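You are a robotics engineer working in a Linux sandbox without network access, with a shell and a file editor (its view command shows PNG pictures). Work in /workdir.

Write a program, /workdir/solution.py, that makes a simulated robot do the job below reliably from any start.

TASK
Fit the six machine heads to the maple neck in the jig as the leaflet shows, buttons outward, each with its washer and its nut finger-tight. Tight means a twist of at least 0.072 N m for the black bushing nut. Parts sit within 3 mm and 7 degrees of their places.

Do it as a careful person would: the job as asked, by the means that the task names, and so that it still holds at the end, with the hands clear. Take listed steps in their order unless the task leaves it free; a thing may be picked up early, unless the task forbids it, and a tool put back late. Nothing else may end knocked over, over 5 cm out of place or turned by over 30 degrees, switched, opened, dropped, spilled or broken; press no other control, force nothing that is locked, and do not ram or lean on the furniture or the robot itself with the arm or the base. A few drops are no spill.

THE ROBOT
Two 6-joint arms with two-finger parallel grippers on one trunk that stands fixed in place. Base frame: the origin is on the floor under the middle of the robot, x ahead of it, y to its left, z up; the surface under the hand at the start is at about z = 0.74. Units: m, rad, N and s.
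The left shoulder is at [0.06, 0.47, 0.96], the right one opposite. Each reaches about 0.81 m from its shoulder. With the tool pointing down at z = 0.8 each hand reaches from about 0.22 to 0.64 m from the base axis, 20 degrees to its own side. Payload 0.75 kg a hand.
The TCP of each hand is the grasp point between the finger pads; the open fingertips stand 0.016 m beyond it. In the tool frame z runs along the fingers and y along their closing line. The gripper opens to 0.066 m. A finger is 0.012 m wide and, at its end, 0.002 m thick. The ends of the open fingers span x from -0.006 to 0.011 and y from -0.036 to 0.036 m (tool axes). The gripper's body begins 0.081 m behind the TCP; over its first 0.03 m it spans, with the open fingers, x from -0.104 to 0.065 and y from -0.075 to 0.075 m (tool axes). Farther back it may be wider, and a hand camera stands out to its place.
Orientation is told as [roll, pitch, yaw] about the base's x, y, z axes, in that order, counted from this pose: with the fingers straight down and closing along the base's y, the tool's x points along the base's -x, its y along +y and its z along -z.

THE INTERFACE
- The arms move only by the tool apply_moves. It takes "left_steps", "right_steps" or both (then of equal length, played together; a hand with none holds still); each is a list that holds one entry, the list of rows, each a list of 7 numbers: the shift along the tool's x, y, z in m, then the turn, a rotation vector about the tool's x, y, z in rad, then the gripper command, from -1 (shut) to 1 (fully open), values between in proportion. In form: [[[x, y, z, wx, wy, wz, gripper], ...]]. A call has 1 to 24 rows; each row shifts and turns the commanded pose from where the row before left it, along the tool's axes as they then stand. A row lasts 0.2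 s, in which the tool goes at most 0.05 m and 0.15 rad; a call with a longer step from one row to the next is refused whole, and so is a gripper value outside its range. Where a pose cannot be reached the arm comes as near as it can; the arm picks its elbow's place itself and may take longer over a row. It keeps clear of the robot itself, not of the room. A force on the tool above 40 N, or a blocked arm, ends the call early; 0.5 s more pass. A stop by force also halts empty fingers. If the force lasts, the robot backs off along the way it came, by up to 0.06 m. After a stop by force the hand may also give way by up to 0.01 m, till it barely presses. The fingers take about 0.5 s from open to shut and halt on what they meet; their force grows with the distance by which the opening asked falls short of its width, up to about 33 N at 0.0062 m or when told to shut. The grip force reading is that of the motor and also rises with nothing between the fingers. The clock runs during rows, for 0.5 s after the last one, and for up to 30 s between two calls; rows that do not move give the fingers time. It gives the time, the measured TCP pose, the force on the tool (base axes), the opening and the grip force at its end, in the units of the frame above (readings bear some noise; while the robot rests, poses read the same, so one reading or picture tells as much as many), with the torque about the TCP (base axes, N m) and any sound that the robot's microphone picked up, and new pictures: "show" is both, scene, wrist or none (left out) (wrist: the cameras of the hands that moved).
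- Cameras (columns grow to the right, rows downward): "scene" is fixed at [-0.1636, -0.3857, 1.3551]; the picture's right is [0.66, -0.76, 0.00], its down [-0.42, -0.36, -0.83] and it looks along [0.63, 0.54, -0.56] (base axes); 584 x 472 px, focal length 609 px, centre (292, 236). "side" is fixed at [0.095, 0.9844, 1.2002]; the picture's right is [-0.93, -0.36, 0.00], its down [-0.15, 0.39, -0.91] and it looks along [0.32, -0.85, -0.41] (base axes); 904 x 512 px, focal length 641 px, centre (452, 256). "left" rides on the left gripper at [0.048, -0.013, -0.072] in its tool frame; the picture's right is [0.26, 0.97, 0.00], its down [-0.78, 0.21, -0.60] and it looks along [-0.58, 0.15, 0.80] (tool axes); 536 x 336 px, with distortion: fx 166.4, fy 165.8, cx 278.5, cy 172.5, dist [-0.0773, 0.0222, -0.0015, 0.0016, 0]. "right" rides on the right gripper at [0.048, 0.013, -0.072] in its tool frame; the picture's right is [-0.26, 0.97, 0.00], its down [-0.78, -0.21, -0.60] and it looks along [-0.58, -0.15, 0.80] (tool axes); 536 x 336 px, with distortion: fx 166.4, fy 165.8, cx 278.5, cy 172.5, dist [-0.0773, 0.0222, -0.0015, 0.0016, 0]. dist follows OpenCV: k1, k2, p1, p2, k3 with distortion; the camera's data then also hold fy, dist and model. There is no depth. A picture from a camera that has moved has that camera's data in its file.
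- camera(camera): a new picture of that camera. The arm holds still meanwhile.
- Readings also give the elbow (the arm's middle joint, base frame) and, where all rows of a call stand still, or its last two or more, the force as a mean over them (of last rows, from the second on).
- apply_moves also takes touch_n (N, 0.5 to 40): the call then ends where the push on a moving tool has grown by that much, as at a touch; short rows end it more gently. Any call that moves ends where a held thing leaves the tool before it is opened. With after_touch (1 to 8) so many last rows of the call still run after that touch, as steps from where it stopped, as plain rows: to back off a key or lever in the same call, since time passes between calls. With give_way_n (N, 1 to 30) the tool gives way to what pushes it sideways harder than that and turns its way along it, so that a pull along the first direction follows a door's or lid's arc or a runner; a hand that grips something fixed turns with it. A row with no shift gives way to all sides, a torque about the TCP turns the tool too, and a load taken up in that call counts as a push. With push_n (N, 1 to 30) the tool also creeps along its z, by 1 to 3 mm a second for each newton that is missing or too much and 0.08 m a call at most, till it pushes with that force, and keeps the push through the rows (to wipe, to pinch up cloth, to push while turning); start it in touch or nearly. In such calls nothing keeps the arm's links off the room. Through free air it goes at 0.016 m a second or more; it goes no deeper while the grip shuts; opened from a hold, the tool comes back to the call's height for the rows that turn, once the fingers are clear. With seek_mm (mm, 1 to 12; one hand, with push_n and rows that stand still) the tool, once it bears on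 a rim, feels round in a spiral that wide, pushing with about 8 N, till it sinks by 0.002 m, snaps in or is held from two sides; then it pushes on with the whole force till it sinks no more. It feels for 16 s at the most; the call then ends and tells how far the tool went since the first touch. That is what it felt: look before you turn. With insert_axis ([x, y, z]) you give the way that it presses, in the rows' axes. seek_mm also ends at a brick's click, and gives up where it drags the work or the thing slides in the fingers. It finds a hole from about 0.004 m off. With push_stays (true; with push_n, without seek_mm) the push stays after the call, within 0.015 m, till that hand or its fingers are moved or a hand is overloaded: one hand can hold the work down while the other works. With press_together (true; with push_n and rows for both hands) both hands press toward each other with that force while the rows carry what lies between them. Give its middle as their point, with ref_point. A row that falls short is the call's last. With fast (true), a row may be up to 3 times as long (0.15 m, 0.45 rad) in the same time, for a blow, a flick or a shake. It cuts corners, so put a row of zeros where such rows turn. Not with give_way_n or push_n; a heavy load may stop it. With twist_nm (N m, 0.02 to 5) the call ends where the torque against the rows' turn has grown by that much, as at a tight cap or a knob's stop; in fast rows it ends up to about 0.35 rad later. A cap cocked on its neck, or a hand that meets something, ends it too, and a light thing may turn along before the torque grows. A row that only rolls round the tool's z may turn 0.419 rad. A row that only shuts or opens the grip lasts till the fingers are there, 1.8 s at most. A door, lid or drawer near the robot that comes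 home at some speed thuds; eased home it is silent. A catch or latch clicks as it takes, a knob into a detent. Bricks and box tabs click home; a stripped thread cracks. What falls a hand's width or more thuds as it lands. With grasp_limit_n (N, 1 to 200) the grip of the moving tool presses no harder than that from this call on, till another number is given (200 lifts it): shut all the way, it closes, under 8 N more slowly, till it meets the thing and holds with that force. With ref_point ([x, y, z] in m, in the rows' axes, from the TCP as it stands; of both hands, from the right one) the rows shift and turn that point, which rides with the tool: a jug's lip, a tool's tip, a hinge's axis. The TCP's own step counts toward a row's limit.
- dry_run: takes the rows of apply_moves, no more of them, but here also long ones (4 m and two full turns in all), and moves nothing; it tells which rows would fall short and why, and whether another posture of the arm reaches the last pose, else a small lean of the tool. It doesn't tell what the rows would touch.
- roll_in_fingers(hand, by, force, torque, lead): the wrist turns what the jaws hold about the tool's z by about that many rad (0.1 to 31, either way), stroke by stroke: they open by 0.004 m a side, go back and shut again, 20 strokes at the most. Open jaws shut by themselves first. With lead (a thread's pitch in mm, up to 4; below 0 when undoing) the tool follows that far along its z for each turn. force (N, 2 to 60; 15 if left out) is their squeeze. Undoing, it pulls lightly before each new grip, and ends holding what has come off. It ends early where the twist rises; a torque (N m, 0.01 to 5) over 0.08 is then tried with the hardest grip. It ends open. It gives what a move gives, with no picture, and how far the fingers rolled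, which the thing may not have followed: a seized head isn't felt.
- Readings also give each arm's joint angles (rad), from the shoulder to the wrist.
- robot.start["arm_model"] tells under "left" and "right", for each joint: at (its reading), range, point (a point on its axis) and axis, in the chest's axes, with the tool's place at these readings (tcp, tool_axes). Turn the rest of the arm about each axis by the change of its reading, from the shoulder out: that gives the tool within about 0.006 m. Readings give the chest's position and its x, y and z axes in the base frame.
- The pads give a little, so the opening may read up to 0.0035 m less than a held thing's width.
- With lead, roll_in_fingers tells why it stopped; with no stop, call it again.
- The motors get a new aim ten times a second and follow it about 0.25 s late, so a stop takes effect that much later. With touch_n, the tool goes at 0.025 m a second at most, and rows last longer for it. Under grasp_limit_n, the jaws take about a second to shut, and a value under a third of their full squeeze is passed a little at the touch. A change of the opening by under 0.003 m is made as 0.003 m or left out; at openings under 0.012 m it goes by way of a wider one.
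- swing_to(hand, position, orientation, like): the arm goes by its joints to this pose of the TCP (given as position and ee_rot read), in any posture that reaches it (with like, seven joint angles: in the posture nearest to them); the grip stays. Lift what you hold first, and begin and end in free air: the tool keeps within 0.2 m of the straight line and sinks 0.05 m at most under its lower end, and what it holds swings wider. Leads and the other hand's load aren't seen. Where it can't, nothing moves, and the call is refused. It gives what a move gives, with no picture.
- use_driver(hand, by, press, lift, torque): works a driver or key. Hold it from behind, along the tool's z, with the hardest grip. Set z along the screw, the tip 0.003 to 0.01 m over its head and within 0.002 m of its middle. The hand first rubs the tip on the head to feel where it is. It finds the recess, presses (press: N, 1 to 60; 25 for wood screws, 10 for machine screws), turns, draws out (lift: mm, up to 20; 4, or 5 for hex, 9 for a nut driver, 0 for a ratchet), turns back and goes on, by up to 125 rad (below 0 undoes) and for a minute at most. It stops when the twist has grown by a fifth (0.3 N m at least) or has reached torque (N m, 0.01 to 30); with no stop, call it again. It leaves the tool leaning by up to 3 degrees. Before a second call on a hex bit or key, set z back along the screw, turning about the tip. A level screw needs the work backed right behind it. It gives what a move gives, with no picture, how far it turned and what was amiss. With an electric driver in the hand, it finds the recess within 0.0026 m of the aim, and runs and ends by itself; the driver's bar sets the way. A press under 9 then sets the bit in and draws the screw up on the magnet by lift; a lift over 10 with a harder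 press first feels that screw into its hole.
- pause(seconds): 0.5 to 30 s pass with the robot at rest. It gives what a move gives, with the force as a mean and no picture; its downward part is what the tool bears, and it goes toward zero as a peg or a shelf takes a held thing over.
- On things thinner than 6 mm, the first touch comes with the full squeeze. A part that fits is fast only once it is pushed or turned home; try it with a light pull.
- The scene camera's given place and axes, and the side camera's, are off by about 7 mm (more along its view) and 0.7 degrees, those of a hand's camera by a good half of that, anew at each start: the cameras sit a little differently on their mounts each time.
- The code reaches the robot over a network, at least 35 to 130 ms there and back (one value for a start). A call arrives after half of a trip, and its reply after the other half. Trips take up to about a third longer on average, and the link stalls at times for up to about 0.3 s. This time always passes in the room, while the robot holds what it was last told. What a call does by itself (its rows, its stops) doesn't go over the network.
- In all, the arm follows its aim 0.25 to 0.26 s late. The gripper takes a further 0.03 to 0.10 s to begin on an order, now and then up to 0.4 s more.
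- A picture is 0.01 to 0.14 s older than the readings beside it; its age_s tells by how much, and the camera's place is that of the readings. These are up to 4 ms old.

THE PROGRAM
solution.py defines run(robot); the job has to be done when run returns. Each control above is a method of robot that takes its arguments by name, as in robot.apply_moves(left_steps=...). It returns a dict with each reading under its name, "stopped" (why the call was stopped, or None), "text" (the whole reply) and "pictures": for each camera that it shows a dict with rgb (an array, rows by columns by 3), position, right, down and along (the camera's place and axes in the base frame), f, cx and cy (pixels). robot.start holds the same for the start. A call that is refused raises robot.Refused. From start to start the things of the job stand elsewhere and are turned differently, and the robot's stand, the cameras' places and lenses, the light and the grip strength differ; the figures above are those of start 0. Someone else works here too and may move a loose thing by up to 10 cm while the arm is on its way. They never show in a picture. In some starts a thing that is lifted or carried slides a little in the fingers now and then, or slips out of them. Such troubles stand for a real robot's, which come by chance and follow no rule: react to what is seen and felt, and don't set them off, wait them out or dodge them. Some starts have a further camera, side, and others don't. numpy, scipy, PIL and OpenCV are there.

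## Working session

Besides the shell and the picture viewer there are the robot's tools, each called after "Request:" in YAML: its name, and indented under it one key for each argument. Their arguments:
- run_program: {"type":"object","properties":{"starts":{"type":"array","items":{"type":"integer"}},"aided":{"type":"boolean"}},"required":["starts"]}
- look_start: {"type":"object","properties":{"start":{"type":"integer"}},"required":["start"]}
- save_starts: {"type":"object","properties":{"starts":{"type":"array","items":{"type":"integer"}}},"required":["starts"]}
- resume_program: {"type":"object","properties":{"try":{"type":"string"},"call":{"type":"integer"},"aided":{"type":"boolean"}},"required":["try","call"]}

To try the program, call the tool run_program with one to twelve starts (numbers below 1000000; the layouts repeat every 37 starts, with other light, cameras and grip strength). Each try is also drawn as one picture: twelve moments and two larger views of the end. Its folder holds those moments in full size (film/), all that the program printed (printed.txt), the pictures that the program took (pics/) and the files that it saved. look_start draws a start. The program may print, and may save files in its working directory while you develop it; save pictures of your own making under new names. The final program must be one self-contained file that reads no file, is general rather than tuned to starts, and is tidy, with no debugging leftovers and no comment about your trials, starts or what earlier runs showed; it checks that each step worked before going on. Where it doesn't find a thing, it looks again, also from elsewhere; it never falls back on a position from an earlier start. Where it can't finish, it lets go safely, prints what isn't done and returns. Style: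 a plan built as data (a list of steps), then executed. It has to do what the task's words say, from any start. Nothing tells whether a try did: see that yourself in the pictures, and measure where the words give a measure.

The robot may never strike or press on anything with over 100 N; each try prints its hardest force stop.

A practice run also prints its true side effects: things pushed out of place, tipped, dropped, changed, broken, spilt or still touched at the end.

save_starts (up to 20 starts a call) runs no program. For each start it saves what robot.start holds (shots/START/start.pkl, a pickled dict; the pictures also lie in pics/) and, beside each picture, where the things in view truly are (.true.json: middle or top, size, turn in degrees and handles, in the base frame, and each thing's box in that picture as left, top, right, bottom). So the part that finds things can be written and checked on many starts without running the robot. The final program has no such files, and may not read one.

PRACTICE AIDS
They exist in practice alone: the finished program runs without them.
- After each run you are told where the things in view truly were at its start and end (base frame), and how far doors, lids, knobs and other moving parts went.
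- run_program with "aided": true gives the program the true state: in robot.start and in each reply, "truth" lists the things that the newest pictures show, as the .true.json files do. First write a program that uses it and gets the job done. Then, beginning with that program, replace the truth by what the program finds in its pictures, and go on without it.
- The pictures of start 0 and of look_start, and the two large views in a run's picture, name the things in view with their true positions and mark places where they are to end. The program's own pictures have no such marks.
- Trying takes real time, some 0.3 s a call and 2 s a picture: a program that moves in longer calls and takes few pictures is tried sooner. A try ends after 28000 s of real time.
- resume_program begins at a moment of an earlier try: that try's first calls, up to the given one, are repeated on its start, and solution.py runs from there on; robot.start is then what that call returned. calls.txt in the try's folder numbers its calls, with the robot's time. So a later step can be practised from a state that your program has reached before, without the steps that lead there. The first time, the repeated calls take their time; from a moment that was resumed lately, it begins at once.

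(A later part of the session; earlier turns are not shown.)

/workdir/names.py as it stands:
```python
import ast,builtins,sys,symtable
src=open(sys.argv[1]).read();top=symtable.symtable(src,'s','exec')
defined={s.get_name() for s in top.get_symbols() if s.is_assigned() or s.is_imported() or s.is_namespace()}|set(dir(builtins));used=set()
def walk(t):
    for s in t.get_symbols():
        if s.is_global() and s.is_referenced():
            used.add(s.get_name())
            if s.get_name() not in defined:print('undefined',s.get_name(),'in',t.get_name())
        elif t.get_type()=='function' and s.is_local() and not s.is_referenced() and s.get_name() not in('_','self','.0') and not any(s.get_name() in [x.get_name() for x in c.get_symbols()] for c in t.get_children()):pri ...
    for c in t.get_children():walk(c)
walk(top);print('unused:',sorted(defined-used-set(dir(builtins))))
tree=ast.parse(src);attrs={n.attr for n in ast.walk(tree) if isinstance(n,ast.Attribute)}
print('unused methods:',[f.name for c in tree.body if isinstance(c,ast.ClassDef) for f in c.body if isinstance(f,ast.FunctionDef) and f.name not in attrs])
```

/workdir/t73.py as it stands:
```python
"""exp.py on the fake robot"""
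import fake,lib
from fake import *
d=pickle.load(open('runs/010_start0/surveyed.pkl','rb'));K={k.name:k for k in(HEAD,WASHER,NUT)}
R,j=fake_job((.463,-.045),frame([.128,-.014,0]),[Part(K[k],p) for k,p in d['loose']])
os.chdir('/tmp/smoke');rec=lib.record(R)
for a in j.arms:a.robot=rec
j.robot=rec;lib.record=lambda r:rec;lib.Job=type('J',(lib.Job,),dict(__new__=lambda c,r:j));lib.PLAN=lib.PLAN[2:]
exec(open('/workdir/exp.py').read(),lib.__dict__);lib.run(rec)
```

```bash
cd /workdir && timeout 550 python3 t73.py 2>&1 | tail -12 | cut -c1-200; python3 names.py solution.py | grep -v "unused local" | head; cat exp.py | sed -n 8,16p
```

```text
[841] == tighten nut 6 0 real 21
[841] strokes 1.4 right 120.0 12 112
[847]   0.25 45 120 [-0.2, -0.2, -0.9] [-0.2, -0.2, -0.9] [0.0, 0.0, 0.2] [13.2] [13.2] 0.04 None
[851]   0.46 0 120 [0.0, -0.0, 0.2] [0.0, -0.0, 0.2] [-0.4, -0.7, 0.2] [13.2] [13.2] 0.04 None
[855]   0.79 0 120 [0.0, -0.0, 0.3] [0.0, -0.0, 0.3] [-0.4, -0.7, 0.3] [13.2] [13.2] 0.04 None
[859]   1.13 0 120 [0.0, -0.0, 0.4] [0.0, -0.0, 0.4] [-0.4, -0.7, 0.4] [13.2] [13.2] 0.04 None
[862]   on post nut [0.0, 0.0, 43.9] 0 1.0 None
[862]   on post nut [0.0, 0.0, 46.2] 0 1.0 None
[862] == stand clear 0 real 21
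All six machine heads are fitted.
[867] cpu 21
                                                                                                                                                                                                        
undefined self in top
undefined points in top
undefined widened in top
unused: ['dev_cell', 'draw', 'least_squares', 'load_state', 'load_view', 'os', 'run_views', 'true_of']
unused methods: ['__getattr__', '__getattr__']
        plain(*a)
        if time.time()-began>4700:raise RuntimeError('real time is up')
        if mode['partial'] and len(a)>8 and isinstance(a[0],str) and a[0].strip()[:1].isdigit() and float(a[0])>0.9:raise Enough()
    def attempt(job,what,*a):
        n=ROBOT[0].n
        if not what.startswith('seat') or len(job.fitted)<int(what[-1]):log('==',what,round(ROBOT[0].last['t']),'real',round(time.time()-began))
        pick=int(abs(robot.start['left_position'][0])*1e4)%3
        full=('1','2','3')[pick] if job.arms[0].base[0,3]<-.54 else ('1','6','4')[pick]
        mode['partial']=what.startswith('tighten') and what[-1] not in full
```

Request:
run_program:
  starts: [7,11,17,21,24,27,29,31,33,34,35,36]
  aided: true

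```text
start 7: the program ran to its end; ended at 2007 s after 1011 calls; force stops 0; side effects: none; picture: runs/030_start7/film.png
truly, at the start (base frame, m): maple guitar neck middle [0.734, 0.256, 0.753], turned -89.0 degrees; black machine head middle [0.565, 0.598, 0.763], turned -127.0 degrees; steel washer middle [0.531, 0.184, 0.741], turned 79.0 degrees; black machine head middle [0.486, 0.253, 0.763], turned -166.0 degrees; steel washer middle [0.49, 0.006, 0.741], turned 89.0 degrees; black machine head middle [0.506, 0.347, 0.763], turned -26.0 degrees; steel washer middle [0.486, 0.118, 0.741], turned 111.0 degrees; black machine head middle [0.423, 0.254, 0.763], turned -79.0 degrees; steel washer middle [0.488, -0.068, 0.741], turned 95.0 degrees; black machine head middle [0.441, 0.425, 0.763], turned 102.0 degrees; steel washer middle [0.43, -0.046, 0.741], turned 88.0 degrees; black machine head middle [0.5, 0.457, 0.763], turned -8.0 degrees; steel washer middle [0.49, -0.186, 0.741], turned 60.0 degrees; black bushing nut middle [0.516, -0.028, 0.743], turned 179.0 degrees; black bushing nut middle [0.452, 0.184, 0.743], turned -155.0 degrees; black bushing nut middle [0.531, 0.121, 0.743], turned -150.0 degrees
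truly, at the end (base frame, m): maple guitar neck middle [0.611, 0.194, 0.778], turned -90.0 degrees; black machine head middle [0.574, -0.003, 0.775], turned 90.0 degrees; steel washer middle [0.59, -0.045, 0.78], turned 102.0 degrees; black machine head middle [0.575, -0.087, 0.775], turned 90.0 degrees; steel washer middle [0.634, -0.087, 0.78], turned 68.0 degrees; black machine head middle [0.649, -0.045, 0.775], turned -90.0 degrees; steel washer middle [0.59, -0.003, 0.78], turned 121.0 degrees; black machine head middle [0.65, -0.087, 0.775], turned -91.0 degrees; steel washer middle [0.633, -0.045, 0.78], turned 128.0 degrees; black machine head middle [0.575, -0.045, 0.775], turned 90.0 degrees; steel washer middle [0.59, -0.087, 0.78], turned 104.0 degrees; black machine head middle [0.65, -0.003, 0.775], turned -90.0 degrees; steel washer middle [0.634, -0.003, 0.78], turned 150.0 degrees; black bushing nut middle [0.512, 0.031, 0.743], turned 168.0 degrees; black bushing nut middle [0.452, 0.184, 0.743], turned -155.0 degrees; black bushing nut middle [0.539, 0.157, 0.743], turned -133.0 degrees
4] [5.9, 0.1, -0.2]
start nut 3: the right hand does not reach [-0.1  0.   0. ]
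[997] == recover 1984 real 1520
[999]   in hand [-0.5, -0.0, -0.2] [-0.  2. -1.] 0.96 13.3 [-101.3, 75.4, 19.6] ([-102.2, 80.1, 22.3], 169.0, 0)
[1002]   touch [-0.4, -0.1, -0.2] [ 0.1 -3.3 -1.3]
[1003]   touch [-0.1, 0.0, -0.1] [-0.1 -4.1 -1.9]
[1006] == stand clear 1996 real 1530
Not done: start nut 3, tighten nut 3, start nut 4, tighten nut 4, start nut 5, tighten nut 5, start nut 6, tighten nut 6
[1011] cpu 96
                                                                                                                                                                                                                                                                                                                                                                                                                                                                                                                                                                                                                                                                                                                                                                                                                                                                                                                                                                                                                                                                                                                                                                                                                                                                                                                                                                                                                                                                                                                                                                                                                                                                                                                                                                                                                                                                                                                                                                                                                                                              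                  .

start 11: the program ran to its end; ended at 2193 s after 1167 calls; force stops 0; side effects: none; picture: runs/030_start11/film.png
truly, at the start (base frame, m): maple guitar neck middle [0.655, 0.177, 0.753], turned -89.0 degrees; black machine head middle [0.365, 0.586, 0.763], turned 80.0 degrees; steel washer middle [0.334, 0.181, 0.741], turned 109.0 degrees; black machine head middle [0.422, 0.353, 0.763], turned -1.0 degrees; steel washer middle [0.347, 0.104, 0.749], turned 88.0 degrees; black machine head middle [0.405, 0.104, 0.763], turned 27.0 degrees; steel washer middle [0.347, 0.047, 0.749], turned 85.0 degrees; black machine head middle [0.401, 0.263, 0.763], turned -103.0 degrees; steel washer middle [0.335, -0.025, 0.741], turned 89.0 degrees; black machine head middle [0.347, 0.329, 0.763], turned 88.0 degrees; steel washer middle [0.44, -0.14, 0.741], turned 102.0 degrees; black machine head middle [0.396, 0.002, 0.763], turned -163.0 degrees; steel washer middle [0.402, -0.107, 0.741], turned 90.0 degrees; black bushing nut middle [0.586, 0.308, 0.743], turned -21.0 degrees; black bushing nut middle [0.396, 0.176, 0.743], turned 96.0 degrees; black bushing nut middle [0.406, -0.07, 0.743], turned 81.0 degrees
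truly, at the end (base frame, m): maple guitar neck middle [0.511, 0.194, 0.778], turned -90.0 degrees; black machine head middle [0.474, -0.003, 0.776], turned 90.0 degrees; steel washer middle [0.534, -0.003, 0.78], turned -158.0 degrees; black machine head middle [0.549, -0.088, 0.775], turned -92.0 degrees; steel washer middle [0.489, -0.003, 0.78], turned 59.0 degrees; black machine head middle [0.549, -0.045, 0.775], turned -92.0 degrees; steel washer middle [0.489, -0.087, 0.78], turned -72.0 degrees; black machine head middle [0.474, -0.044, 0.775], turned 88.0 degrees; steel washer middle [0.489, -0.045, 0.78], turned -69.0 degrees; black machine head middle [0.474, -0.086, 0.775], turned 88.0 degrees; steel washer middle [0.533, -0.045, 0.78], turned 108.0 degrees; black machine head middle [0.549, -0.003, 0.775], turned -92.0 degrees; steel washer middle [0.533, -0.087, 0.78], turned 60.0 degrees; black bushing nut middle [0.534, -0.045, 0.789], turned 166.0 degrees; black bushing nut middle [0.49, -0.087, 0.788], turned -135.0 degrees; black bushing nut middle [0.534, -0.087, 0.789], turned -52.0 degrees
5, -2.4, 1.2] [-0.8, 0.0, -0.3] [-0.8, -0.6, -1.0] [13.3] [13.3, 13.3, 13.3, 13.3] 0.06 ([24.0, 6.9, 47.6], 166.0, 0)
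[1159]   6.06 0 30 [-1.0, -2.9, -0.5] [-0.5, -0.9, 0.2] [-0.3, -0.4, 0.0] [13.3] [13.3, 13.3, 13.6, 14.2] 0.21 ([24.0, 6.9, 47.6], 166.0, 0)
[1162]   on post nut [-0.4, -0.5, 40.0] -1 0.69 ([24.0, 6.9, 47.6], 166.0, 0)
[1162]   on post nut [-0.2, 0.2, 46.3] 45 0.4 ([24.0, 6.9, 47.6], 166.0, 0)
[1162] == stand clear 2184 real 2440
All six machine heads are fitted.
[1167] cpu 75
                                                                                                                                                                                                                                                                                                                                                                                                                                                                                                                                                                                                                                                                                                                                                                                                                                                                                                                                                                                                                                                                                                                                                                                                                                                                                                                                                                                                                                                                                                                                                                                                                                                                                                                                                                                                                                                                                                                                                                                                                                                                                .

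start 17: the program ran to its end; ended at 3000 s after 1718 calls; force stops 0; side effects: none; picture: runs/030_start17/film.png
truly, at the start (base frame, m): maple guitar neck middle [0.671, 0.176, 0.753], turned -88.0 degrees; black machine head middle [0.462, 0.351, 0.763], turned -17.0 degrees; steel washer middle [0.463, 0.062, 0.741], turned 118.0 degrees; black machine head middle [0.448, 0.24, 0.763], turned 98.0 degrees; steel washer middle [0.438, 0.017, 0.741], turned 89.0 degrees; black machine head middle [0.427, 0.442, 0.763], turned -26.0 degrees; steel washer middle [0.398, 0.019, 0.749], turned 90.0 degrees; black machine head middle [0.408, 0.286, 0.763], turned -82.0 degrees; steel washer middle [0.398, -0.042, 0.749], turned 94.0 degrees; black machine head middle [0.486, 0.144, 0.763], turned 16.0 degrees; steel washer middle [0.398, -0.077, 0.749], turned 90.0 degrees; black machine head middle [0.369, 0.179, 0.763], turned 95.0 degrees; steel washer middle [0.495, -0.165, 0.741], turned 69.0 degrees; black bushing nut middle [0.396, 0.224, 0.743], turned -94.0 degrees; black bushing nut middle [0.435, 0.145, 0.743], turned 17.0 degrees; black bushing nut middle [0.451, -0.027, 0.743], turned 119.0 degrees
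truly, at the end (base frame, m): maple guitar neck middle [0.561, 0.194, 0.778], turned -90.0 degrees; black machine head middle [0.6, -0.004, 0.775], turned -93.0 degrees; steel washer middle [0.584, -0.045, 0.78], turned 10.0 degrees; black machine head middle [0.525, -0.087, 0.775], turned 90.0 degrees; steel washer middle [0.585, -0.087, 0.78], turned 48.0 degrees; black machine head middle [0.6, -0.046, 0.776], turned -93.0 degrees; steel washer middle [0.54, -0.003, 0.78], turned 162.0 degrees; black machine head middle [0.6, -0.087, 0.775], turned -90.0 degrees; steel washer middle [0.54, -0.045, 0.78], turned 135.0 degrees; black machine head middle [0.524, -0.003, 0.775], turned 88.0 degrees; steel washer middle [0.541, -0.087, 0.78], turned 110.0 degrees; black machine head middle [0.524, -0.045, 0.775], turned 90.0 degrees; steel washer middle [0.584, -0.003, 0.78], turned -21.0 degrees; black bushing nut middle [0.54, -0.003, 0.789], turned 164.0 degrees; black bushing nut middle [0.54, -0.045, 0.789], turned -137.0 degrees; black bushing nut middle [0.585, -0.087, 0.789], turned 95.0 degrees
.0, 1)
[1700]   0.75 0 60 [1.7, -1.8, 0.9] [1.1, -1.0, 1.3] [0.2, -0.0, 0.9] [13.3] [13.3] 0.07 ([-22.6, 45.7, 48.2], -136.0, 1)
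[1710]   0.92 0 60 [1.5, -0.2, 0.7] [-0.9, -0.8, -2.8] [-1.0, -0.2, -0.8] [13.3] [13.3] 0.07 ([-22.6, 45.7, 48.2], 164.0, 0)
[1713]   on post nut [0.6, -0.4, 44.6] 11 0.82 ([-22.6, 45.7, 48.2], 164.0, 0)
[1713]   on post nut [-0.4, -0.4, 45.6] 11 0.82 ([-22.6, 45.7, 48.2], 164.0, 0)
[1713] == stand clear 2990 real 3768
All six machine heads are fitted.
[1718] cpu 94
                                                                                                                                                                                                                                                                                                                                                                                                                                                                                                                                                                                                                                                                                                                                                                                                                                                                                                                                                                                                                                                                                                                                                                                                                                                                                                                                                                                                                                                                                                                                                                                                                                                                                                                                                                                                                                                                                                                                                                                                                                                                                .

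start 21: the program ran to its end; ended at 2055 s after 1015 calls; force stops 0; side effects: none; picture: runs/030_start21/film.png
truly, at the start (base frame, m): maple guitar neck middle [0.606, 0.23, 0.753], turned -90.0 degrees; black machine head middle [0.349, 0.389, 0.763], turned 67.0 degrees; steel washer middle [0.359, -0.043, 0.741], turned 52.0 degrees; black machine head middle [0.316, 0.301, 0.763], turned -17.0 degrees; steel washer middle [0.282, 0.058, 0.741], turned 82.0 degrees; black machine head middle [0.366, 0.328, 0.763], turned 3.0 degrees; steel washer middle [0.28, -0.022, 0.741], turned 88.0 degrees; black machine head middle [0.284, 0.393, 0.763], turned -174.0 degrees; steel washer middle [0.347, -0.159, 0.741], turned 88.0 degrees; black machine head middle [0.304, 0.216, 0.763], turned -179.0 degrees; steel washer middle [0.267, -0.077, 0.741], turned 91.0 degrees; black machine head middle [0.362, 0.033, 0.763], turned -81.0 degrees; steel washer middle [0.265, -0.199, 0.741], turned 94.0 degrees; black bushing nut middle [0.27, 0.129, 0.743], turned 76.0 degrees; black bushing nut middle [0.273, 0.31, 0.743], turned -179.0 degrees; black bushing nut middle [0.359, 0.13, 0.743], turned -135.0 degrees
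truly, at the end (base frame, m): maple guitar neck middle [0.461, 0.144, 0.778], turned -90.0 degrees; black machine head middle [0.425, -0.052, 0.775], turned 89.0 degrees; steel washer middle [0.485, -0.137, 0.78], turned 34.0 degrees; black machine head middle [0.5, -0.095, 0.775], turned -91.0 degrees; steel washer middle [0.441, -0.053, 0.78], turned 153.0 degrees; black machine head middle [0.5, -0.137, 0.776], turned -91.0 degrees; steel washer middle [0.441, -0.095, 0.78], turned 121.0 degrees; black machine head middle [0.424, -0.136, 0.775], turned 87.0 degrees; steel washer middle [0.485, -0.094, 0.78], turned 77.0 degrees; black machine head middle [0.425, -0.094, 0.775], turned 89.0 degrees; steel washer middle [0.484, -0.052, 0.78], turned 115.0 degrees; black machine head middle [0.5, -0.054, 0.775], turned -93.0 degrees; steel washer middle [0.441, -0.137, 0.78], turned 104.0 degrees; black bushing nut middle [0.44, -0.137, 0.788], turned 98.0 degrees; black bushing nut middle [0.44, -0.053, 0.788], turned 105.0 degrees; black bushing nut middle [0.44, -0.095, 0.788], turned 46.0 degrees
7], 105.0, 0)
[1000]   0.56 0 180 [2.2, 0.9, 0.7] [0.6, 0.4, 0.1] [-0.1, 0.0, -1.4] [13.3] [13.3] 0.0 ([-22.6, 46.6, 48.7], -74.0, 0)
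[1007]   1.06 0 180 [2.5, -1.0, -1.0] [1.0, -0.6, 1.0] [0.2, 0.9, -0.0] [13.3] [13.3] 0.04 ([-21.6, 46.6, 47.7], 105.0, 1)
[1010]   on post nut [0.5, -0.3, 44.1] 14 0.8 ([-22.6, 46.6, 47.7], 105.0, 0)
[1010]   on post nut [0.2, 0.4, 45.9] 15 0.75 ([-22.6, 46.6, 47.7], 105.0, 0)
[1010] == stand clear 2046 real 1915
All six machine heads are fitted.
[1015] cpu 91
                                                                                                                                                                                                                                                                                                                                                                                                                                                                                                                                                                                                                                                                                                                                                                                                                                                                                                                                                                                                                                                                                                                                                                                                                                                                                                                                                                                                                                                                                                                                                                                                                                                                                                                                                                                                                                                                                                                                                                                                                                                                                .

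start 24: the program ran to its end; ended at 2052 s after 940 calls; force stops 0; side effects: none; picture: runs/030_start24/film.png
truly, at the start (base frame, m): maple guitar neck middle [0.538, 0.158, 0.753], turned -92.0 degrees; black machine head middle [0.346, 0.368, 0.763], turned 12.0 degrees; steel washer middle [0.261, 0.109, 0.741], turned 58.0 degrees; black machine head middle [0.273, 0.386, 0.763], turned 95.0 degrees; steel washer middle [0.283, 0.004, 0.741], turned 88.0 degrees; black machine head middle [0.352, 0.285, 0.763], turned -151.0 degrees; steel washer middle [0.246, 0.037, 0.749], turned 89.0 degrees; black machine head middle [0.308, 0.209, 0.763], turned 95.0 degrees; steel washer middle [0.317, -0.147, 0.741], turned 75.0 degrees; black machine head middle [0.281, 0.271, 0.763], turned 23.0 degrees; steel washer middle [0.232, -0.106, 0.741], turned 96.0 degrees; black machine head middle [0.323, 0.059, 0.763], turned 146.0 degrees; steel washer middle [0.356, -0.238, 0.741], turned 65.0 degrees; black bushing nut middle [0.363, 0.22, 0.743], turned -89.0 degrees; black bushing nut middle [0.209, 0.17, 0.743], turned 146.0 degrees; black bushing nut middle [0.468, 0.14, 0.743], turned 91.0 degrees
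truly, at the end (base frame, m): maple guitar neck middle [0.412, 0.144, 0.778], turned -90.0 degrees; black machine head middle [0.45, -0.137, 0.775], turned -91.0 degrees; steel washer middle [0.39, -0.053, 0.78], turned 5.0 degrees; black machine head middle [0.375, -0.095, 0.775], turned 90.0 degrees; steel washer middle [0.435, -0.053, 0.78], turned 78.0 degrees; black machine head middle [0.45, -0.095, 0.775], turned -92.0 degrees; steel washer middle [0.39, -0.137, 0.78], turned 141.0 degrees; black machine head middle [0.374, -0.136, 0.776], turned 87.0 degrees; steel washer middle [0.434, -0.137, 0.78], turned 73.0 degrees; black machine head middle [0.374, -0.053, 0.775], turned 88.0 degrees; steel washer middle [0.39, -0.095, 0.78], turned -23.0 degrees; black machine head middle [0.45, -0.053, 0.775], turned -91.0 degrees; steel washer middle [0.434, -0.095, 0.78], turned 71.0 degrees; black bushing nut middle [0.39, -0.095, 0.788], turned 53.0 degrees; black bushing nut middle [0.39, -0.137, 0.784], turned -122.0 degrees; black bushing nut middle [0.39, -0.053, 0.788], turned 172.0 degrees
173.0, 0)
[927]   0.69 0 180 [-0.2, 1.1, -0.0] [-0.2, 1.1, -0.0] [0.5, -0.6, -0.4] [13.3] [13.3] 0.04 ([-19.3, 46.0, 48.5], -7.0, 0)
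[933]   1.19 0 180 [0.9, 1.0, -0.2] [0.9, 1.0, -0.2] [-0.3, -0.3, -0.6] [13.3] [13.3] 0.06 ([-19.3, 46.0, 47.5], 172.0, 0)
[936]   on post nut [-0.2, -0.7, 44.1] 24 0.85 ([-19.3, 46.0, 47.5], 172.0, 0)
[936]   on post nut [-0.6, -0.1, 46.0] 24 0.82 ([-19.3, 46.0, 47.5], 172.0, 0)
[936] == stand clear 2044 real 2125
All six machine heads are fitted.
[940] cpu 161
                                                                                                                                                                                                                                                                                                                                                                                                                                                                                                                                                                                                                                                                                                                                                                                                                                                                                                                                                                                                                                                                                                                                                                                                                                                                                                                                                                                                                                                                                                                                                                                                                                                                                                                                                                                                                                                                                                                                                                                                                                                                                .

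start 27: the program ran to its end; ended at 1965 s after 1084 calls; force stops 0; side effects: none; picture: runs/030_start27/film.png
truly, at the start (base frame, m): maple guitar neck middle [0.693, 0.229, 0.753], turned -89.0 degrees; black machine head middle [0.38, 0.521, 0.763], turned 103.0 degrees; steel washer middle [0.435, 0.196, 0.741], turned 62.0 degrees; black machine head middle [0.435, 0.625, 0.763], turned 11.0 degrees; steel washer middle [0.438, 0.043, 0.741], turned 81.0 degrees; black machine head middle [0.466, 0.516, 0.763], turned 49.0 degrees; steel washer middle [0.398, 0.063, 0.749], turned 89.0 degrees; black machine head middle [0.457, 0.371, 0.763], turned 129.0 degrees; steel washer middle [0.44, -0.05, 0.741], turned 64.0 degrees; black machine head middle [0.47, 0.443, 0.763], turned -138.0 degrees; steel washer middle [0.481, 0.05, 0.741], turned 93.0 degrees; black machine head middle [0.428, 0.254, 0.763], turned -97.0 degrees; steel washer middle [0.427, -0.1, 0.741], turned 55.0 degrees; black bushing nut middle [0.458, -0.141, 0.743], turned -163.0 degrees; black bushing nut middle [0.491, 0.192, 0.743], turned 1.0 degrees; black bushing nut middle [0.452, 0.155, 0.743], turned 120.0 degrees
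truly, at the end (base frame, m): maple guitar neck middle [0.561, 0.244, 0.778], turned -90.0 degrees; black machine head middle [0.6, 0.004, 0.775], turned -92.0 degrees; steel washer middle [0.584, 0.047, 0.78], turned -20.0 degrees; black machine head middle [0.6, -0.038, 0.776], turned -93.0 degrees; steel washer middle [0.583, -0.037, 0.78], turned 38.0 degrees; black machine head middle [0.6, 0.047, 0.775], turned -92.0 degrees; steel washer middle [0.54, 0.047, 0.78], turned 32.0 degrees; black machine head middle [0.525, -0.036, 0.775], turned 88.0 degrees; steel washer middle [0.584, 0.005, 0.78], turned 77.0 degrees; black machine head middle [0.524, 0.005, 0.775], turned 90.0 degrees; steel washer middle [0.539, 0.005, 0.78], turned 80.0 degrees; black machine head middle [0.524, 0.048, 0.775], turned 90.0 degrees; steel washer middle [0.54, -0.037, 0.78], turned 65.0 degrees; black bushing nut middle [0.54, -0.037, 0.789], turned -134.0 degrees; black bushing nut middle [0.584, 0.047, 0.789], turned -90.0 degrees; black bushing nut middle [0.539, 0.005, 0.789], turned 15.0 degrees
9.3], 15.0, 0)
[1071]   0.83 0 60 [-2.2, 0.5, 0.5] [-0.9, 1.2, 0.9] [-0.7, 0.3, 0.9] [13.1] [13.1] -0.05 ([-22.5, 6.8, 49.3], 15.0, 0)
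[1076]   1.00 0 60 [-2.5, 1.0, -2.2] [-0.1, 0.1, -0.8] [-0.7, -0.2, -0.7] [13.1] [13.1] 0.11 ([-22.5, 6.8, 49.3], 15.0, 0)
[1079]   on post nut [-0.1, -0.6, 44.4] -5 0.86 ([-22.5, 6.8, 49.3], 15.0, 0)
[1079]   on post nut [-0.6, 0.3, 45.6] 55 0.87 ([-22.5, 6.8, 49.3], 15.0, 0)
[1079] == stand clear 1956 real 2117
All six machine heads are fitted.
[1084] cpu 61
                                                                                                                                                                                                                                                                                                                                                                                                                                                                                                                                                                                                                                                                                                                                                                                                                                                                                                                                                                                                                                                                                                                                                                                                                                                                                                                                                                                                                                                                                                                                                                                                                                                                                                                                                                                                                                                                                                                                                                                                                                                                                .

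start 29: the program ran to its end; ended at 1965 s after 996 calls; force stops 0; side effects: none; picture: runs/030_start29/film.png
truly, at the start (base frame, m): maple guitar neck middle [0.589, 0.222, 0.753], turned -92.0 degrees; black machine head middle [0.296, 0.507, 0.763], turned 132.0 degrees; steel washer middle [0.28, 0.178, 0.741], turned 96.0 degrees; black machine head middle [0.348, 0.574, 0.763], turned -42.0 degrees; steel washer middle [0.356, 0.024, 0.741], turned 93.0 degrees; black machine head middle [0.36, 0.088, 0.763], turned -169.0 degrees; steel washer middle [0.298, 0.069, 0.749], turned 90.0 degrees; black machine head middle [0.31, 0.405, 0.763], turned -22.0 degrees; steel washer middle [0.279, 0.015, 0.741], turned 88.0 degrees; black machine head middle [0.299, 0.284, 0.763], turned 110.0 degrees; steel washer middle [0.298, -0.037, 0.749], turned 86.0 degrees; black machine head middle [0.374, 0.218, 0.763], turned -31.0 degrees; steel washer middle [0.28, -0.102, 0.741], turned 85.0 degrees; black bushing nut middle [0.51, 0.231, 0.743], turned -171.0 degrees; black bushing nut middle [0.347, 0.149, 0.743], turned 31.0 degrees; black bushing nut middle [0.343, -0.078, 0.743], turned 8.0 degrees
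truly, at the end (base frame, m): maple guitar neck middle [0.462, 0.244, 0.778], turned -90.0 degrees; black machine head middle [0.5, 0.046, 0.775], turned -93.0 degrees; steel washer middle [0.44, 0.047, 0.78], turned -106.0 degrees; black machine head middle [0.425, -0.036, 0.775], turned 89.0 degrees; steel washer middle [0.484, -0.037, 0.78], turned 42.0 degrees; black machine head middle [0.5, -0.038, 0.776], turned -93.0 degrees; steel washer middle [0.484, 0.047, 0.78], turned 65.0 degrees; black machine head middle [0.424, 0.006, 0.775], turned 89.0 degrees; steel washer middle [0.44, 0.005, 0.78], turned -171.0 degrees; black machine head middle [0.424, 0.048, 0.775], turned 87.0 degrees; steel washer middle [0.441, -0.037, 0.78], turned 111.0 degrees; black machine head middle [0.5, 0.005, 0.775], turned -92.0 degrees; steel washer middle [0.484, 0.005, 0.78], turned -75.0 degrees; black bushing nut middle [0.44, 0.047, 0.788], turned -105.0 degrees; black bushing nut middle [0.484, 0.047, 0.789], turned -75.0 degrees; black bushing nut middle [0.484, 0.005, 0.789], turned 16.0 degrees
, -105.0, 0)
[982]   0.69 0 180 [-0.4, -0.3, 0.5] [-0.4, -0.3, 0.5] [0.0, -0.2, 0.2] [13.2] [13.2] 0.02 ([-19.3, 47.0, 49.2], 75.0, 0)
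[988]   1.19 0 180 [1.1, -0.7, 1.1] [1.1, -0.7, 1.1] [-0.2, -0.8, 0.5] [13.4] [13.2] 0.02 ([-19.3, 47.0, 48.2], -105.0, 0)
[991]   on post nut [0.1, -0.4, 44.0] 46 0.79 ([-19.3, 47.0, 48.2], -105.0, 0)
[991]   on post nut [0.4, 0.3, 45.9] 47 0.79 ([-19.3, 47.0, 48.2], -105.0, 0)
[991] == stand clear 1955 real 1917
All six machine heads are fitted.
[996] cpu 67
                                                                                                                                                                                                                                                                                                                                                                                                                                                                                                                                                                                                                                                                                                                                                                                                                                                                                                                                                                                                                                                                                                                                                                                                                                                                                                                                                                                                                                                                                                                                                                                                                                                                                                                                                                                                                                                                                                                                                                                                                                                                                .

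start 31: the program ran to its end; ended at 2026 s after 1011 calls; force stops 0; side effects: none; picture: runs/030_start31/film.png
truly, at the start (base frame, m): maple guitar neck middle [0.626, 0.265, 0.753], turned -88.0 degrees; black machine head middle [0.428, 0.364, 0.763], turned 18.0 degrees; steel washer middle [0.326, 0.237, 0.741], turned 109.0 degrees; black machine head middle [0.342, 0.474, 0.763], turned -113.0 degrees; steel washer middle [0.371, 0.243, 0.741], turned 125.0 degrees; black machine head middle [0.407, 0.646, 0.763], turned 125.0 degrees; steel washer middle [0.41, 0.094, 0.741], turned 93.0 degrees; black machine head middle [0.411, 0.161, 0.763], turned 127.0 degrees; steel washer middle [0.393, 0.046, 0.741], turned 79.0 degrees; black machine head middle [0.352, 0.377, 0.763], turned 141.0 degrees; steel washer middle [0.462, -0.093, 0.741], turned 79.0 degrees; black machine head middle [0.397, 0.467, 0.763], turned 1.0 degrees; steel washer middle [0.325, -0.117, 0.741], turned 120.0 degrees; black bushing nut middle [0.427, -0.148, 0.743], turned 143.0 degrees; black bushing nut middle [0.427, 0.01, 0.743], turned -164.0 degrees; black bushing nut middle [0.398, 0.31, 0.743], turned -130.0 degrees
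truly, at the end (base frame, m): maple guitar neck middle [0.511, 0.244, 0.778], turned -90.0 degrees; black machine head middle [0.55, 0.005, 0.775], turned -91.0 degrees; steel washer middle [0.49, 0.005, 0.78], turned 161.0 degrees; black machine head middle [0.55, -0.037, 0.775], turned -90.0 degrees; steel washer middle [0.534, 0.047, 0.78], turned 162.0 degrees; black machine head middle [0.474, 0.048, 0.776], turned 87.0 degrees; steel washer middle [0.534, 0.005, 0.78], turned 61.0 degrees; black machine head middle [0.474, 0.005, 0.775], turned 88.0 degrees; steel washer middle [0.534, -0.037, 0.78], turned 71.0 degrees; black machine head middle [0.474, -0.037, 0.775], turned 89.0 degrees; steel washer middle [0.49, -0.037, 0.78], turned 68.0 degrees; black machine head middle [0.55, 0.047, 0.775], turned -91.0 degrees; steel washer middle [0.49, 0.047, 0.78], turned -153.0 degrees; black bushing nut middle [0.49, -0.037, 0.789], turned 16.0 degrees; black bushing nut middle [0.534, 0.047, 0.789], turned 137.0 degrees; black bushing nut middle [0.49, 0.047, 0.784], turned 168.0 degrees
120 [-1.3, -0.2, -1.4] [-1.3, -0.2, -1.4] [0.6, 0.2, -1.5] [13.3] [13.3, 13.3, 13.3, 13.3] 0.18 ([-27.6, 53.4, 43.7], 168.0, 0)
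[1003]   6.13 0 8 [-0.4, -0.8, -0.5] [-0.4, -0.8, -0.5] [-0.6, -0.3, -0.6] [13.3] [13.9] 0.22 ([-27.6, 53.4, 43.7], 168.0, 0)
[1006]   on post nut [-0.1, -0.7, 40.3] 21 0.84 ([-27.6, 53.4, 43.7], 168.0, 0)
[1006]   on post nut [0.6, -0.4, 46.3] 18 0.39 ([-27.6, 53.4, 43.7], 168.0, 0)
[1006] == stand clear 2017 real 2078
All six machine heads are fitted.
[1011] cpu 79
                                                                                                                                                                                                                                                                                                                                                                                                                                                                                                                                                                                                                                                                                                                                                                                                                                                                                                                                                                                                                                                                                                                                                                                                                                                                                                                                                                                                                                                                                                                                                                                                                                                                                                                                                                                                                                                                                                                                                                                                                                                                                .

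start 33: the program ran to its end; ended at 2109 s after 1105 calls; force stops 0; side effects: none; picture: runs/030_start33/film.png
truly, at the start (base frame, m): maple guitar neck middle [0.637, 0.102, 0.753], turned -87.0 degrees; black machine head middle [0.421, 0.521, 0.763], turned -86.0 degrees; steel washer middle [0.334, 0.216, 0.741], turned 81.0 degrees; black machine head middle [0.375, 0.444, 0.763], turned 63.0 degrees; steel washer middle [0.346, 0.175, 0.741], turned 75.0 degrees; black machine head middle [0.428, 0.176, 0.763], turned 134.0 degrees; steel washer middle [0.348, 0.023, 0.749], turned 91.0 degrees; black machine head middle [0.403, 0.257, 0.763], turned -39.0 degrees; steel washer middle [0.426, -0.053, 0.741], turned 86.0 degrees; black machine head middle [0.461, 0.596, 0.763], turned -112.0 degrees; steel washer middle [0.386, -0.026, 0.741], turned 74.0 degrees; black machine head middle [0.372, 0.388, 0.763], turned 73.0 degrees; steel washer middle [0.439, -0.135, 0.741], turned 127.0 degrees; black bushing nut middle [0.387, 0.33, 0.743], turned 40.0 degrees; black bushing nut middle [0.45, 0.039, 0.743], turned 54.0 degrees; black bushing nut middle [0.387, -0.187, 0.743], turned -10.0 degrees
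truly, at the end (base frame, m): maple guitar neck middle [0.51, 0.194, 0.778], turned -90.0 degrees; black machine head middle [0.55, -0.087, 0.775], turned -90.0 degrees; steel washer middle [0.489, -0.003, 0.78], turned 20.0 degrees; black machine head middle [0.474, -0.002, 0.776], turned 87.0 degrees; steel washer middle [0.489, -0.045, 0.78], turned 111.0 degrees; black machine head middle [0.55, -0.045, 0.775], turned -91.0 degrees; steel washer middle [0.49, -0.087, 0.78], turned 106.0 degrees; black machine head middle [0.474, -0.087, 0.775], turned 88.0 degrees; steel washer middle [0.533, -0.003, 0.78], turned 115.0 degrees; black machine head middle [0.55, -0.004, 0.775], turned -91.0 degrees; steel washer middle [0.534, -0.087, 0.78], turned 52.0 degrees; black machine head middle [0.474, -0.045, 0.775], turned 89.0 degrees; steel washer middle [0.534, -0.045, 0.78], turned 115.0 degrees; black bushing nut middle [0.49, -0.045, 0.789], turned 135.0 degrees; black bushing nut middle [0.49, -0.003, 0.784], turned 28.0 degrees; black bushing nut middle [0.534, -0.087, 0.789], turned -109.0 degrees
[-0.7, 0.5, -0.0] [-0.7, 0.5, -0.0] [0.6, 0.1, 0.3] [12.9] [12.9, 12.9, 13.3, 13.3] 0.17 ([-21.0, 44.8, 43.7], 48.0, 0)
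[1097]   6.08 0 30 [0.4, 0.5, -0.1] [0.4, 0.5, -0.1] [0.5, 0.3, 0.3] [13.3] [13.3, 13.3, 13.6, 14.0] 0.23 ([-21.0, 44.8, 43.7], 29.0, 0)
[1100]   on post nut [-0.1, -0.2, 40.3] 0 0.59 ([-21.0, 44.8, 43.7], 28.0, 0)
[1100]   on post nut [-0.3, 0.1, 46.0] 44 0.39 ([-21.0, 44.8, 43.7], 28.0, 0)
[1100] == stand clear 2099 real 2403
All six machine heads are fitted.
[1105] cpu 58
                                                                                                                                                                                                                                                                                                                                                                                                                                                                                                                                                                                                                                                                                                                                                                                                                                                                                                                                                                                                                                                                                                                                                                                                                                                                                                                                                                                                                                                                                                                                                                                                                                                                                                                                                                                                                                                                                                                                                                                                                                                                                .

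start 34: the program ran to its end; ended at 1875 s after 921 calls; force stops 0; side effects: none; picture: runs/030_start34/film.png
truly, at the start (base frame, m): maple guitar neck middle [0.589, 0.311, 0.753], turned -88.0 degrees; black machine head middle [0.347, 0.594, 0.763], turned -73.0 degrees; steel washer middle [0.377, 0.284, 0.741], turned 90.0 degrees; black machine head middle [0.392, 0.42, 0.763], turned -17.0 degrees; steel washer middle [0.314, 0.222, 0.741], turned 77.0 degrees; black machine head middle [0.267, 0.27, 0.763], turned -151.0 degrees; steel washer middle [0.37, 0.161, 0.741], turned 113.0 degrees; black machine head middle [0.333, 0.355, 0.763], turned -65.0 degrees; steel washer middle [0.297, 0.079, 0.749], turned 93.0 degrees; black machine head middle [0.331, 0.277, 0.763], turned 179.0 degrees; steel washer middle [0.336, 0.032, 0.741], turned 99.0 degrees; black machine head middle [0.328, 0.488, 0.763], turned 163.0 degrees; steel washer middle [0.358, -0.091, 0.741], turned 85.0 degrees; black bushing nut middle [0.366, 0.11, 0.743], turned -64.0 degrees; black bushing nut middle [0.337, -0.015, 0.743], turned -50.0 degrees; black bushing nut middle [0.381, 0.219, 0.743], turned 36.0 degrees
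truly, at the end (base frame, m): maple guitar neck middle [0.461, 0.294, 0.778], turned -90.0 degrees; black machine head middle [0.424, 0.098, 0.776], turned 87.0 degrees; steel washer middle [0.484, 0.055, 0.78], turned 81.0 degrees; black machine head middle [0.5, 0.055, 0.775], turned -90.0 degrees; steel washer middle [0.44, 0.055, 0.78], turned 22.0 degrees; black machine head middle [0.425, 0.013, 0.775], turned 90.0 degrees; steel washer middle [0.483, 0.097, 0.78], turned 134.0 degrees; black machine head middle [0.5, 0.096, 0.775], turned -93.0 degrees; steel washer middle [0.44, 0.013, 0.78], turned 54.0 degrees; black machine head middle [0.5, 0.013, 0.775], turned -91.0 degrees; steel washer middle [0.484, 0.013, 0.78], turned 119.0 degrees; black machine head middle [0.424, 0.056, 0.775], turned 87.0 degrees; steel washer middle [0.439, 0.097, 0.78], turned 103.0 degrees; black bushing nut middle [0.484, 0.055, 0.789], turned 165.0 degrees; black bushing nut middle [0.484, 0.013, 0.789], turned -134.0 degrees; black bushing nut middle [0.484, 0.097, 0.788], turned -157.0 degrees
.5, -1.8, -0.5] [0.1, 0.7, -0.2] [-0.2, -1.2, -0.2] [13.3] [13.3, 13.3, 13.3] -0.04 ([18.2, 47.0, 48.0], -157.0, 0)
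[914]   5.71 0 150 [2.1, -2.1, -0.8] [1.0, -0.9, -0.2] [-0.7, -0.7, -0.2] [13.3] [13.5, 13.5, 13.5, 14.0] 0.2 ([18.2, 47.0, 48.0], -157.0, 0)
[917]   on post nut [-0.5, -0.1, 40.6] 26 0.91 ([18.2, 47.0, 48.0], -157.0, 0)
[917]   on post nut [-0.6, 1.6, 45.6] 27 0.86 ([18.2, 47.0, 48.0], -157.0, 0)
[917] == stand clear 1866 real 1840
All six machine heads are fitted.
[921] cpu 62
                                                                                                                                                                                                                                                                                                                                                                                                                                                                                                                                                                                                                                                                                                                                                                                                                                                                                                                                                                                                                                                                                                                                                                                                                                                                                                                                                                                                                                                                                                                                                                                                                                                                                                                                                                                                                                                                                                                                                                                                                                                                                .

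start 35: the program ran to its end; ended at 1853 s after 954 calls; force stops 0; side effects: none; picture: runs/030_start35/film.png
truly, at the start (base frame, m): maple guitar neck middle [0.597, 0.044, 0.753], turned -89.0 degrees; black machine head middle [0.306, 0.279, 0.763], turned 169.0 degrees; steel washer middle [0.362, -0.064, 0.741], turned 64.0 degrees; black machine head middle [0.377, 0.485, 0.763], turned 79.0 degrees; steel washer middle [0.337, -0.106, 0.741], turned 123.0 degrees; black machine head middle [0.327, 0.35, 0.763], turned 18.0 degrees; steel washer middle [0.314, -0.061, 0.741], turned 96.0 degrees; black machine head middle [0.388, 0.365, 0.763], turned 54.0 degrees; steel washer middle [0.298, -0.129, 0.749], turned 90.0 degrees; black machine head middle [0.305, 0.128, 0.763], turned -34.0 degrees; steel washer middle [0.336, -0.209, 0.741], turned 101.0 degrees; black machine head middle [0.386, 0.066, 0.763], turned -167.0 degrees; steel washer middle [0.297, -0.231, 0.749], turned 82.0 degrees; black bushing nut middle [0.375, 0.225, 0.743], turned 133.0 degrees; black bushing nut middle [0.337, -0.003, 0.743], turned -177.0 degrees; black bushing nut middle [0.365, -0.268, 0.743], turned -16.0 degrees
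truly, at the end (base frame, m): maple guitar neck middle [0.462, 0.094, 0.778], turned -90.0 degrees; black machine head middle [0.424, -0.186, 0.776], turned 87.0 degrees; steel washer middle [0.484, -0.103, 0.78], turned 59.0 degrees; black machine head middle [0.424, -0.144, 0.775], turned 88.0 degrees; steel washer middle [0.484, -0.145, 0.78], turned 102.0 degrees; black machine head middle [0.424, -0.102, 0.775], turned 87.0 degrees; steel washer middle [0.44, -0.103, 0.78], turned 140.0 degrees; black machine head middle [0.5, -0.187, 0.775], turned -90.0 degrees; steel washer middle [0.44, -0.145, 0.78], turned 129.0 degrees; black machine head middle [0.5, -0.104, 0.775], turned -93.0 degrees; steel washer middle [0.484, -0.187, 0.78], turned 105.0 degrees; black machine head middle [0.5, -0.145, 0.775], turned -91.0 degrees; steel washer middle [0.44, -0.187, 0.78], turned 80.0 degrees; black bushing nut middle [0.44, -0.103, 0.788], turned -134.0 degrees; black bushing nut middle [0.44, -0.187, 0.784], turned -169.0 degrees; black bushing nut middle [0.484, -0.145, 0.788], turned 160.0 degrees
9.2], -135.0, 0)
[935]   0.50 0 180 [2.1, 0.7, 0.9] [-0.7, -0.2, -1.4] [0.2, 0.2, -1.4] [13.2] [13.2] 0.03 ([-25.0, 50.0, 48.2], 45.0, 0)
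[947]   1.00 0 180 [2.3, 4.8, 3.5] [0.8, 0.4, 0.3] [-0.0, 0.2, -0.4] [13.2] [13.2] 0.03 ([-25.0, 50.0, 48.2], -134.0, 0)
[950]   on post nut [0.6, -0.3, 44.0] 16 0.63 ([-25.0, 50.0, 47.2], -134.0, 0)
[950]   on post nut [0.2, 0.7, 46.0] 9 0.58 ([-25.0, 50.0, 47.2], -134.0, 0)
[950] == stand clear 1845 real 1769
All six machine heads are fitted.
[954] cpu 69
                                                                                                                                                                                                                                                                                                                                                                                                                                                                                                                                                                                                                                                                                                                                                                                                                                                                                                                                                                                                                                                                                                                                                                                                                                                                                                                                                                                                                                                                                                                                                                                                                                                                                                                                                                                                                                                                                                                                                                                                                                                                                .

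start 36: the program ran to its end; ended at 2117 s after 1187 calls; force stops 0; side effects: none; picture: runs/030_start36/film.png
truly, at the start (base frame, m): maple guitar neck middle [0.685, 0.206, 0.753], turned -90.0 degrees; black machine head middle [0.427, 0.281, 0.763], turned 171.0 degrees; steel washer middle [0.463, 0.102, 0.741], turned 87.0 degrees; black machine head middle [0.447, 0.51, 0.763], turned -128.0 degrees; steel washer middle [0.453, 0.143, 0.741], turned 81.0 degrees; black machine head middle [0.432, 0.608, 0.763], turned 142.0 degrees; steel washer middle [0.472, -0.019, 0.741], turned 108.0 degrees; black machine head middle [0.395, 0.391, 0.763], turned -155.0 degrees; steel washer middle [0.437, 0.02, 0.741], turned 95.0 degrees; black machine head middle [0.46, 0.389, 0.763], turned 1.0 degrees; steel washer middle [0.472, -0.101, 0.741], turned 108.0 degrees; black machine head middle [0.391, 0.21, 0.763], turned 76.0 degrees; steel washer middle [0.412, -0.134, 0.741], turned 76.0 degrees; black bushing nut middle [0.443, 0.055, 0.743], turned 94.0 degrees; black bushing nut middle [0.479, 0.032, 0.743], turned -108.0 degrees; black bushing nut middle [0.479, 0.316, 0.743], turned 95.0 degrees
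truly, at the end (base frame, m): maple guitar neck middle [0.562, 0.244, 0.778], turned -90.0 degrees; black machine head middle [0.6, 0.004, 0.776], turned -93.0 degrees; steel washer middle [0.54, 0.047, 0.78], turned 122.0 degrees; black machine head middle [0.6, -0.037, 0.775], turned -91.0 degrees; steel washer middle [0.583, 0.048, 0.78], turned 21.0 degrees; black machine head middle [0.524, -0.036, 0.775], turned 87.0 degrees; steel washer middle [0.584, 0.005, 0.78], turned 77.0 degrees; black machine head middle [0.525, 0.006, 0.775], turned 87.0 degrees; steel washer middle [0.584, -0.037, 0.78], turned 49.0 degrees; black machine head middle [0.599, 0.047, 0.775], turned -91.0 degrees; steel washer middle [0.54, -0.037, 0.78], turned 109.0 degrees; black machine head middle [0.524, 0.048, 0.775], turned 88.0 degrees; steel washer middle [0.54, 0.005, 0.78], turned 22.0 degrees; black bushing nut middle [0.584, -0.037, 0.789], turned -17.0 degrees; black bushing nut middle [0.54, -0.037, 0.789], turned -134.0 degrees; black bushing nut middle [0.54, 0.047, 0.789], turned -37.0 degrees
0)
[1175]   0.83 0 60 [-0.2, -0.1, -0.7] [-0.2, -0.1, -0.7] [-0.1, -0.1, -1.0] [13.2] [13.2] 0.05 ([-20.5, 51.7, 48.3], 23.0, 0)
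[1179]   1.00 0 60 [-0.6, -0.5, -0.9] [-0.6, -0.5, -0.9] [0.1, -0.5, -1.0] [13.2] [13.2] 0.05 ([-20.5, 51.7, 48.3], -37.0, 0)
[1182]   on post nut [0.1, -0.7, 44.4] 53 0.68 ([-20.5, 51.7, 48.3], -37.0, 0)
[1182]   on post nut [-0.4, 0.2, 45.8] 55 0.66 ([-20.5, 51.7, 48.3], -37.0, 0)
[1182] == stand clear 2108 real 2496
All six machine heads are fitted.
[1187] cpu 72
                                                                                                                                                                                                                                                                                                                                                                                                                                                                                                                                                                                                                                                                                                                                                                                                                                                                                                                                                                                                                                                                                                                                                                                                                                                                                                                                                                                                                                                                                                                                                                                                                                                                                                                                                                                                                                                                                                                                                                                                                                                                                .
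```

```bash
cd /workdir; cp -r src src_bak7; for d in runs/030_start*; do echo "## $d"; grep -a -v '^\[' $d/printed.txt | grep -a -v '^ ' | cut -c1-150; done
```

```text
## runs/030_start11
fit washer 1: the right arm was stopped: stopped in row 3 (right hand): the held thing left the tool; the commanded pose is now the measured one
fit washer 1: the right arm was stopped: stopped in row 11 (right hand): the held thing left the tool; the commanded pose is now the measured one
fit washer 5: the fingers missed the washer
All six machine heads are fitted.
## runs/030_start17
seat machine head 5: the machine head does not go into its pocket
lay the heel on its rest: the left arm was stopped: stopped in row 14 (left hand): the held thing left the tool; the commanded pose is now the measure
fit washer 1: the right arm was stopped: stopped in row 3 (right hand): the held thing left the tool; the commanded pose is now the measured one
fit washer 2: the right arm was stopped: stopped in row 14 (right hand): the held thing left the tool; the commanded pose is now the measured one
fit washer 2: the washer is not on its post
fit washer 3: the right arm was stopped: stopped in row 1 (right hand): the held thing left the tool; the commanded pose is now the measured one
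fit washer 3: the washer is not where it was
fit washer 4: the right arm was stopped: stopped in row 16 (right hand): the held thing left the tool; the commanded pose is now the measured one
fit washer 5: the fingers missed the washer
tighten nut 2: the nut is not tight on its washer
All six machine heads are fitted.
## runs/030_start21
fit washer 4: the washer is not where it was
fit washer 5: the right arm was stopped: stopped in row 3 (right hand): the held thing left the tool; the commanded pose is now the measured one
fit washer 6: the left arm was stopped: stopped in row 11 (left hand): the held thing left the tool; the commanded pose is now the measured one
fit washer 6: the right arm was stopped: stopped in row 3 (right hand): the held thing left the tool; the commanded pose is now the measured one
All six machine heads are fitted.
## runs/030_start24
fit washer 4: the washer is not where it was
All six machine heads are fitted.
## runs/030_start27
seat machine head 2: the machine head does not go into its pocket
fit washer 6: the fingers missed the washer
All six machine heads are fitted.
## runs/030_start29
start nut 1: the nut is not where it was
All six machine heads are fitted.
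## runs/030_start31
seat machine head 5: the machine head does not sit well in the fingers
fit washer 1: the right arm was stopped: stopped in row 3 (right hand): the held thing left the tool; the commanded pose is now the measured one
fit washer 1: the right arm was stopped: stopped in row 7 (right hand): the held thing left the tool; the commanded pose is now the measured one
All six machine heads are fitted.
## runs/030_start33
seat machine head 2: the machine head does not go into its pocket
All six machine heads are fitted.
## runs/030_start34
fit washer 5: the left arm was stopped: stopped in row 3 (left hand): the held thing left the tool; the commanded pose is now the measured one
start nut 6: no nut is found within reach
All six machine heads are fitted.
## runs/030_start35
start nut 4: the nut is not where it was
All six machine heads are fitted.
## runs/030_start36
fit washer 2: the washer is not where it was
fit washer 3: the fingers missed the washer
fit washer 6: the left arm was stopped: stopped in row 3 (left hand): the held thing left the tool; the commanded pose is now the measured one
All six machine heads are fitted.
## runs/030_start7
seat machine head 2: the fingers missed the machine head
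seat machine head 4: the machine head is not where it was
lower the neck over the posts: the posts do not enter the holes
fit washer 3: the right arm was stopped: stopped in row 3 (right hand): the held thing left the tool; the commanded pose is now the measured one
fit washer 5: the washer is not where it was
fit washer 5: the fingers missed the washer
fit washer 6: the fingers missed the washer
start nut 3: the right hand does not reach [-0.1  0.   0. ]
start nut 3: the right hand does not reach [-0.1  0.   0. ]
start nut 3: the right hand does not reach [-0.1  0.   0. ]
start nut 3: the right hand does not reach [-0.1  0.   0. ]
start nut 3: the right hand does not reach [-0.1  0.   0. ]
start nut 3: the right hand does not reach [-0.1  0.   0. ]
start nut 3: the right hand does not reach [-0.1  0.   0. ]
start nut 3: the right hand does not reach [-0.1  0.   0. ]
Not done: start nut 3, tighten nut 3, start nut 4, tighten nut 4, start nut 5, tighten nut 5, start nut 6, tighten nut 6
```

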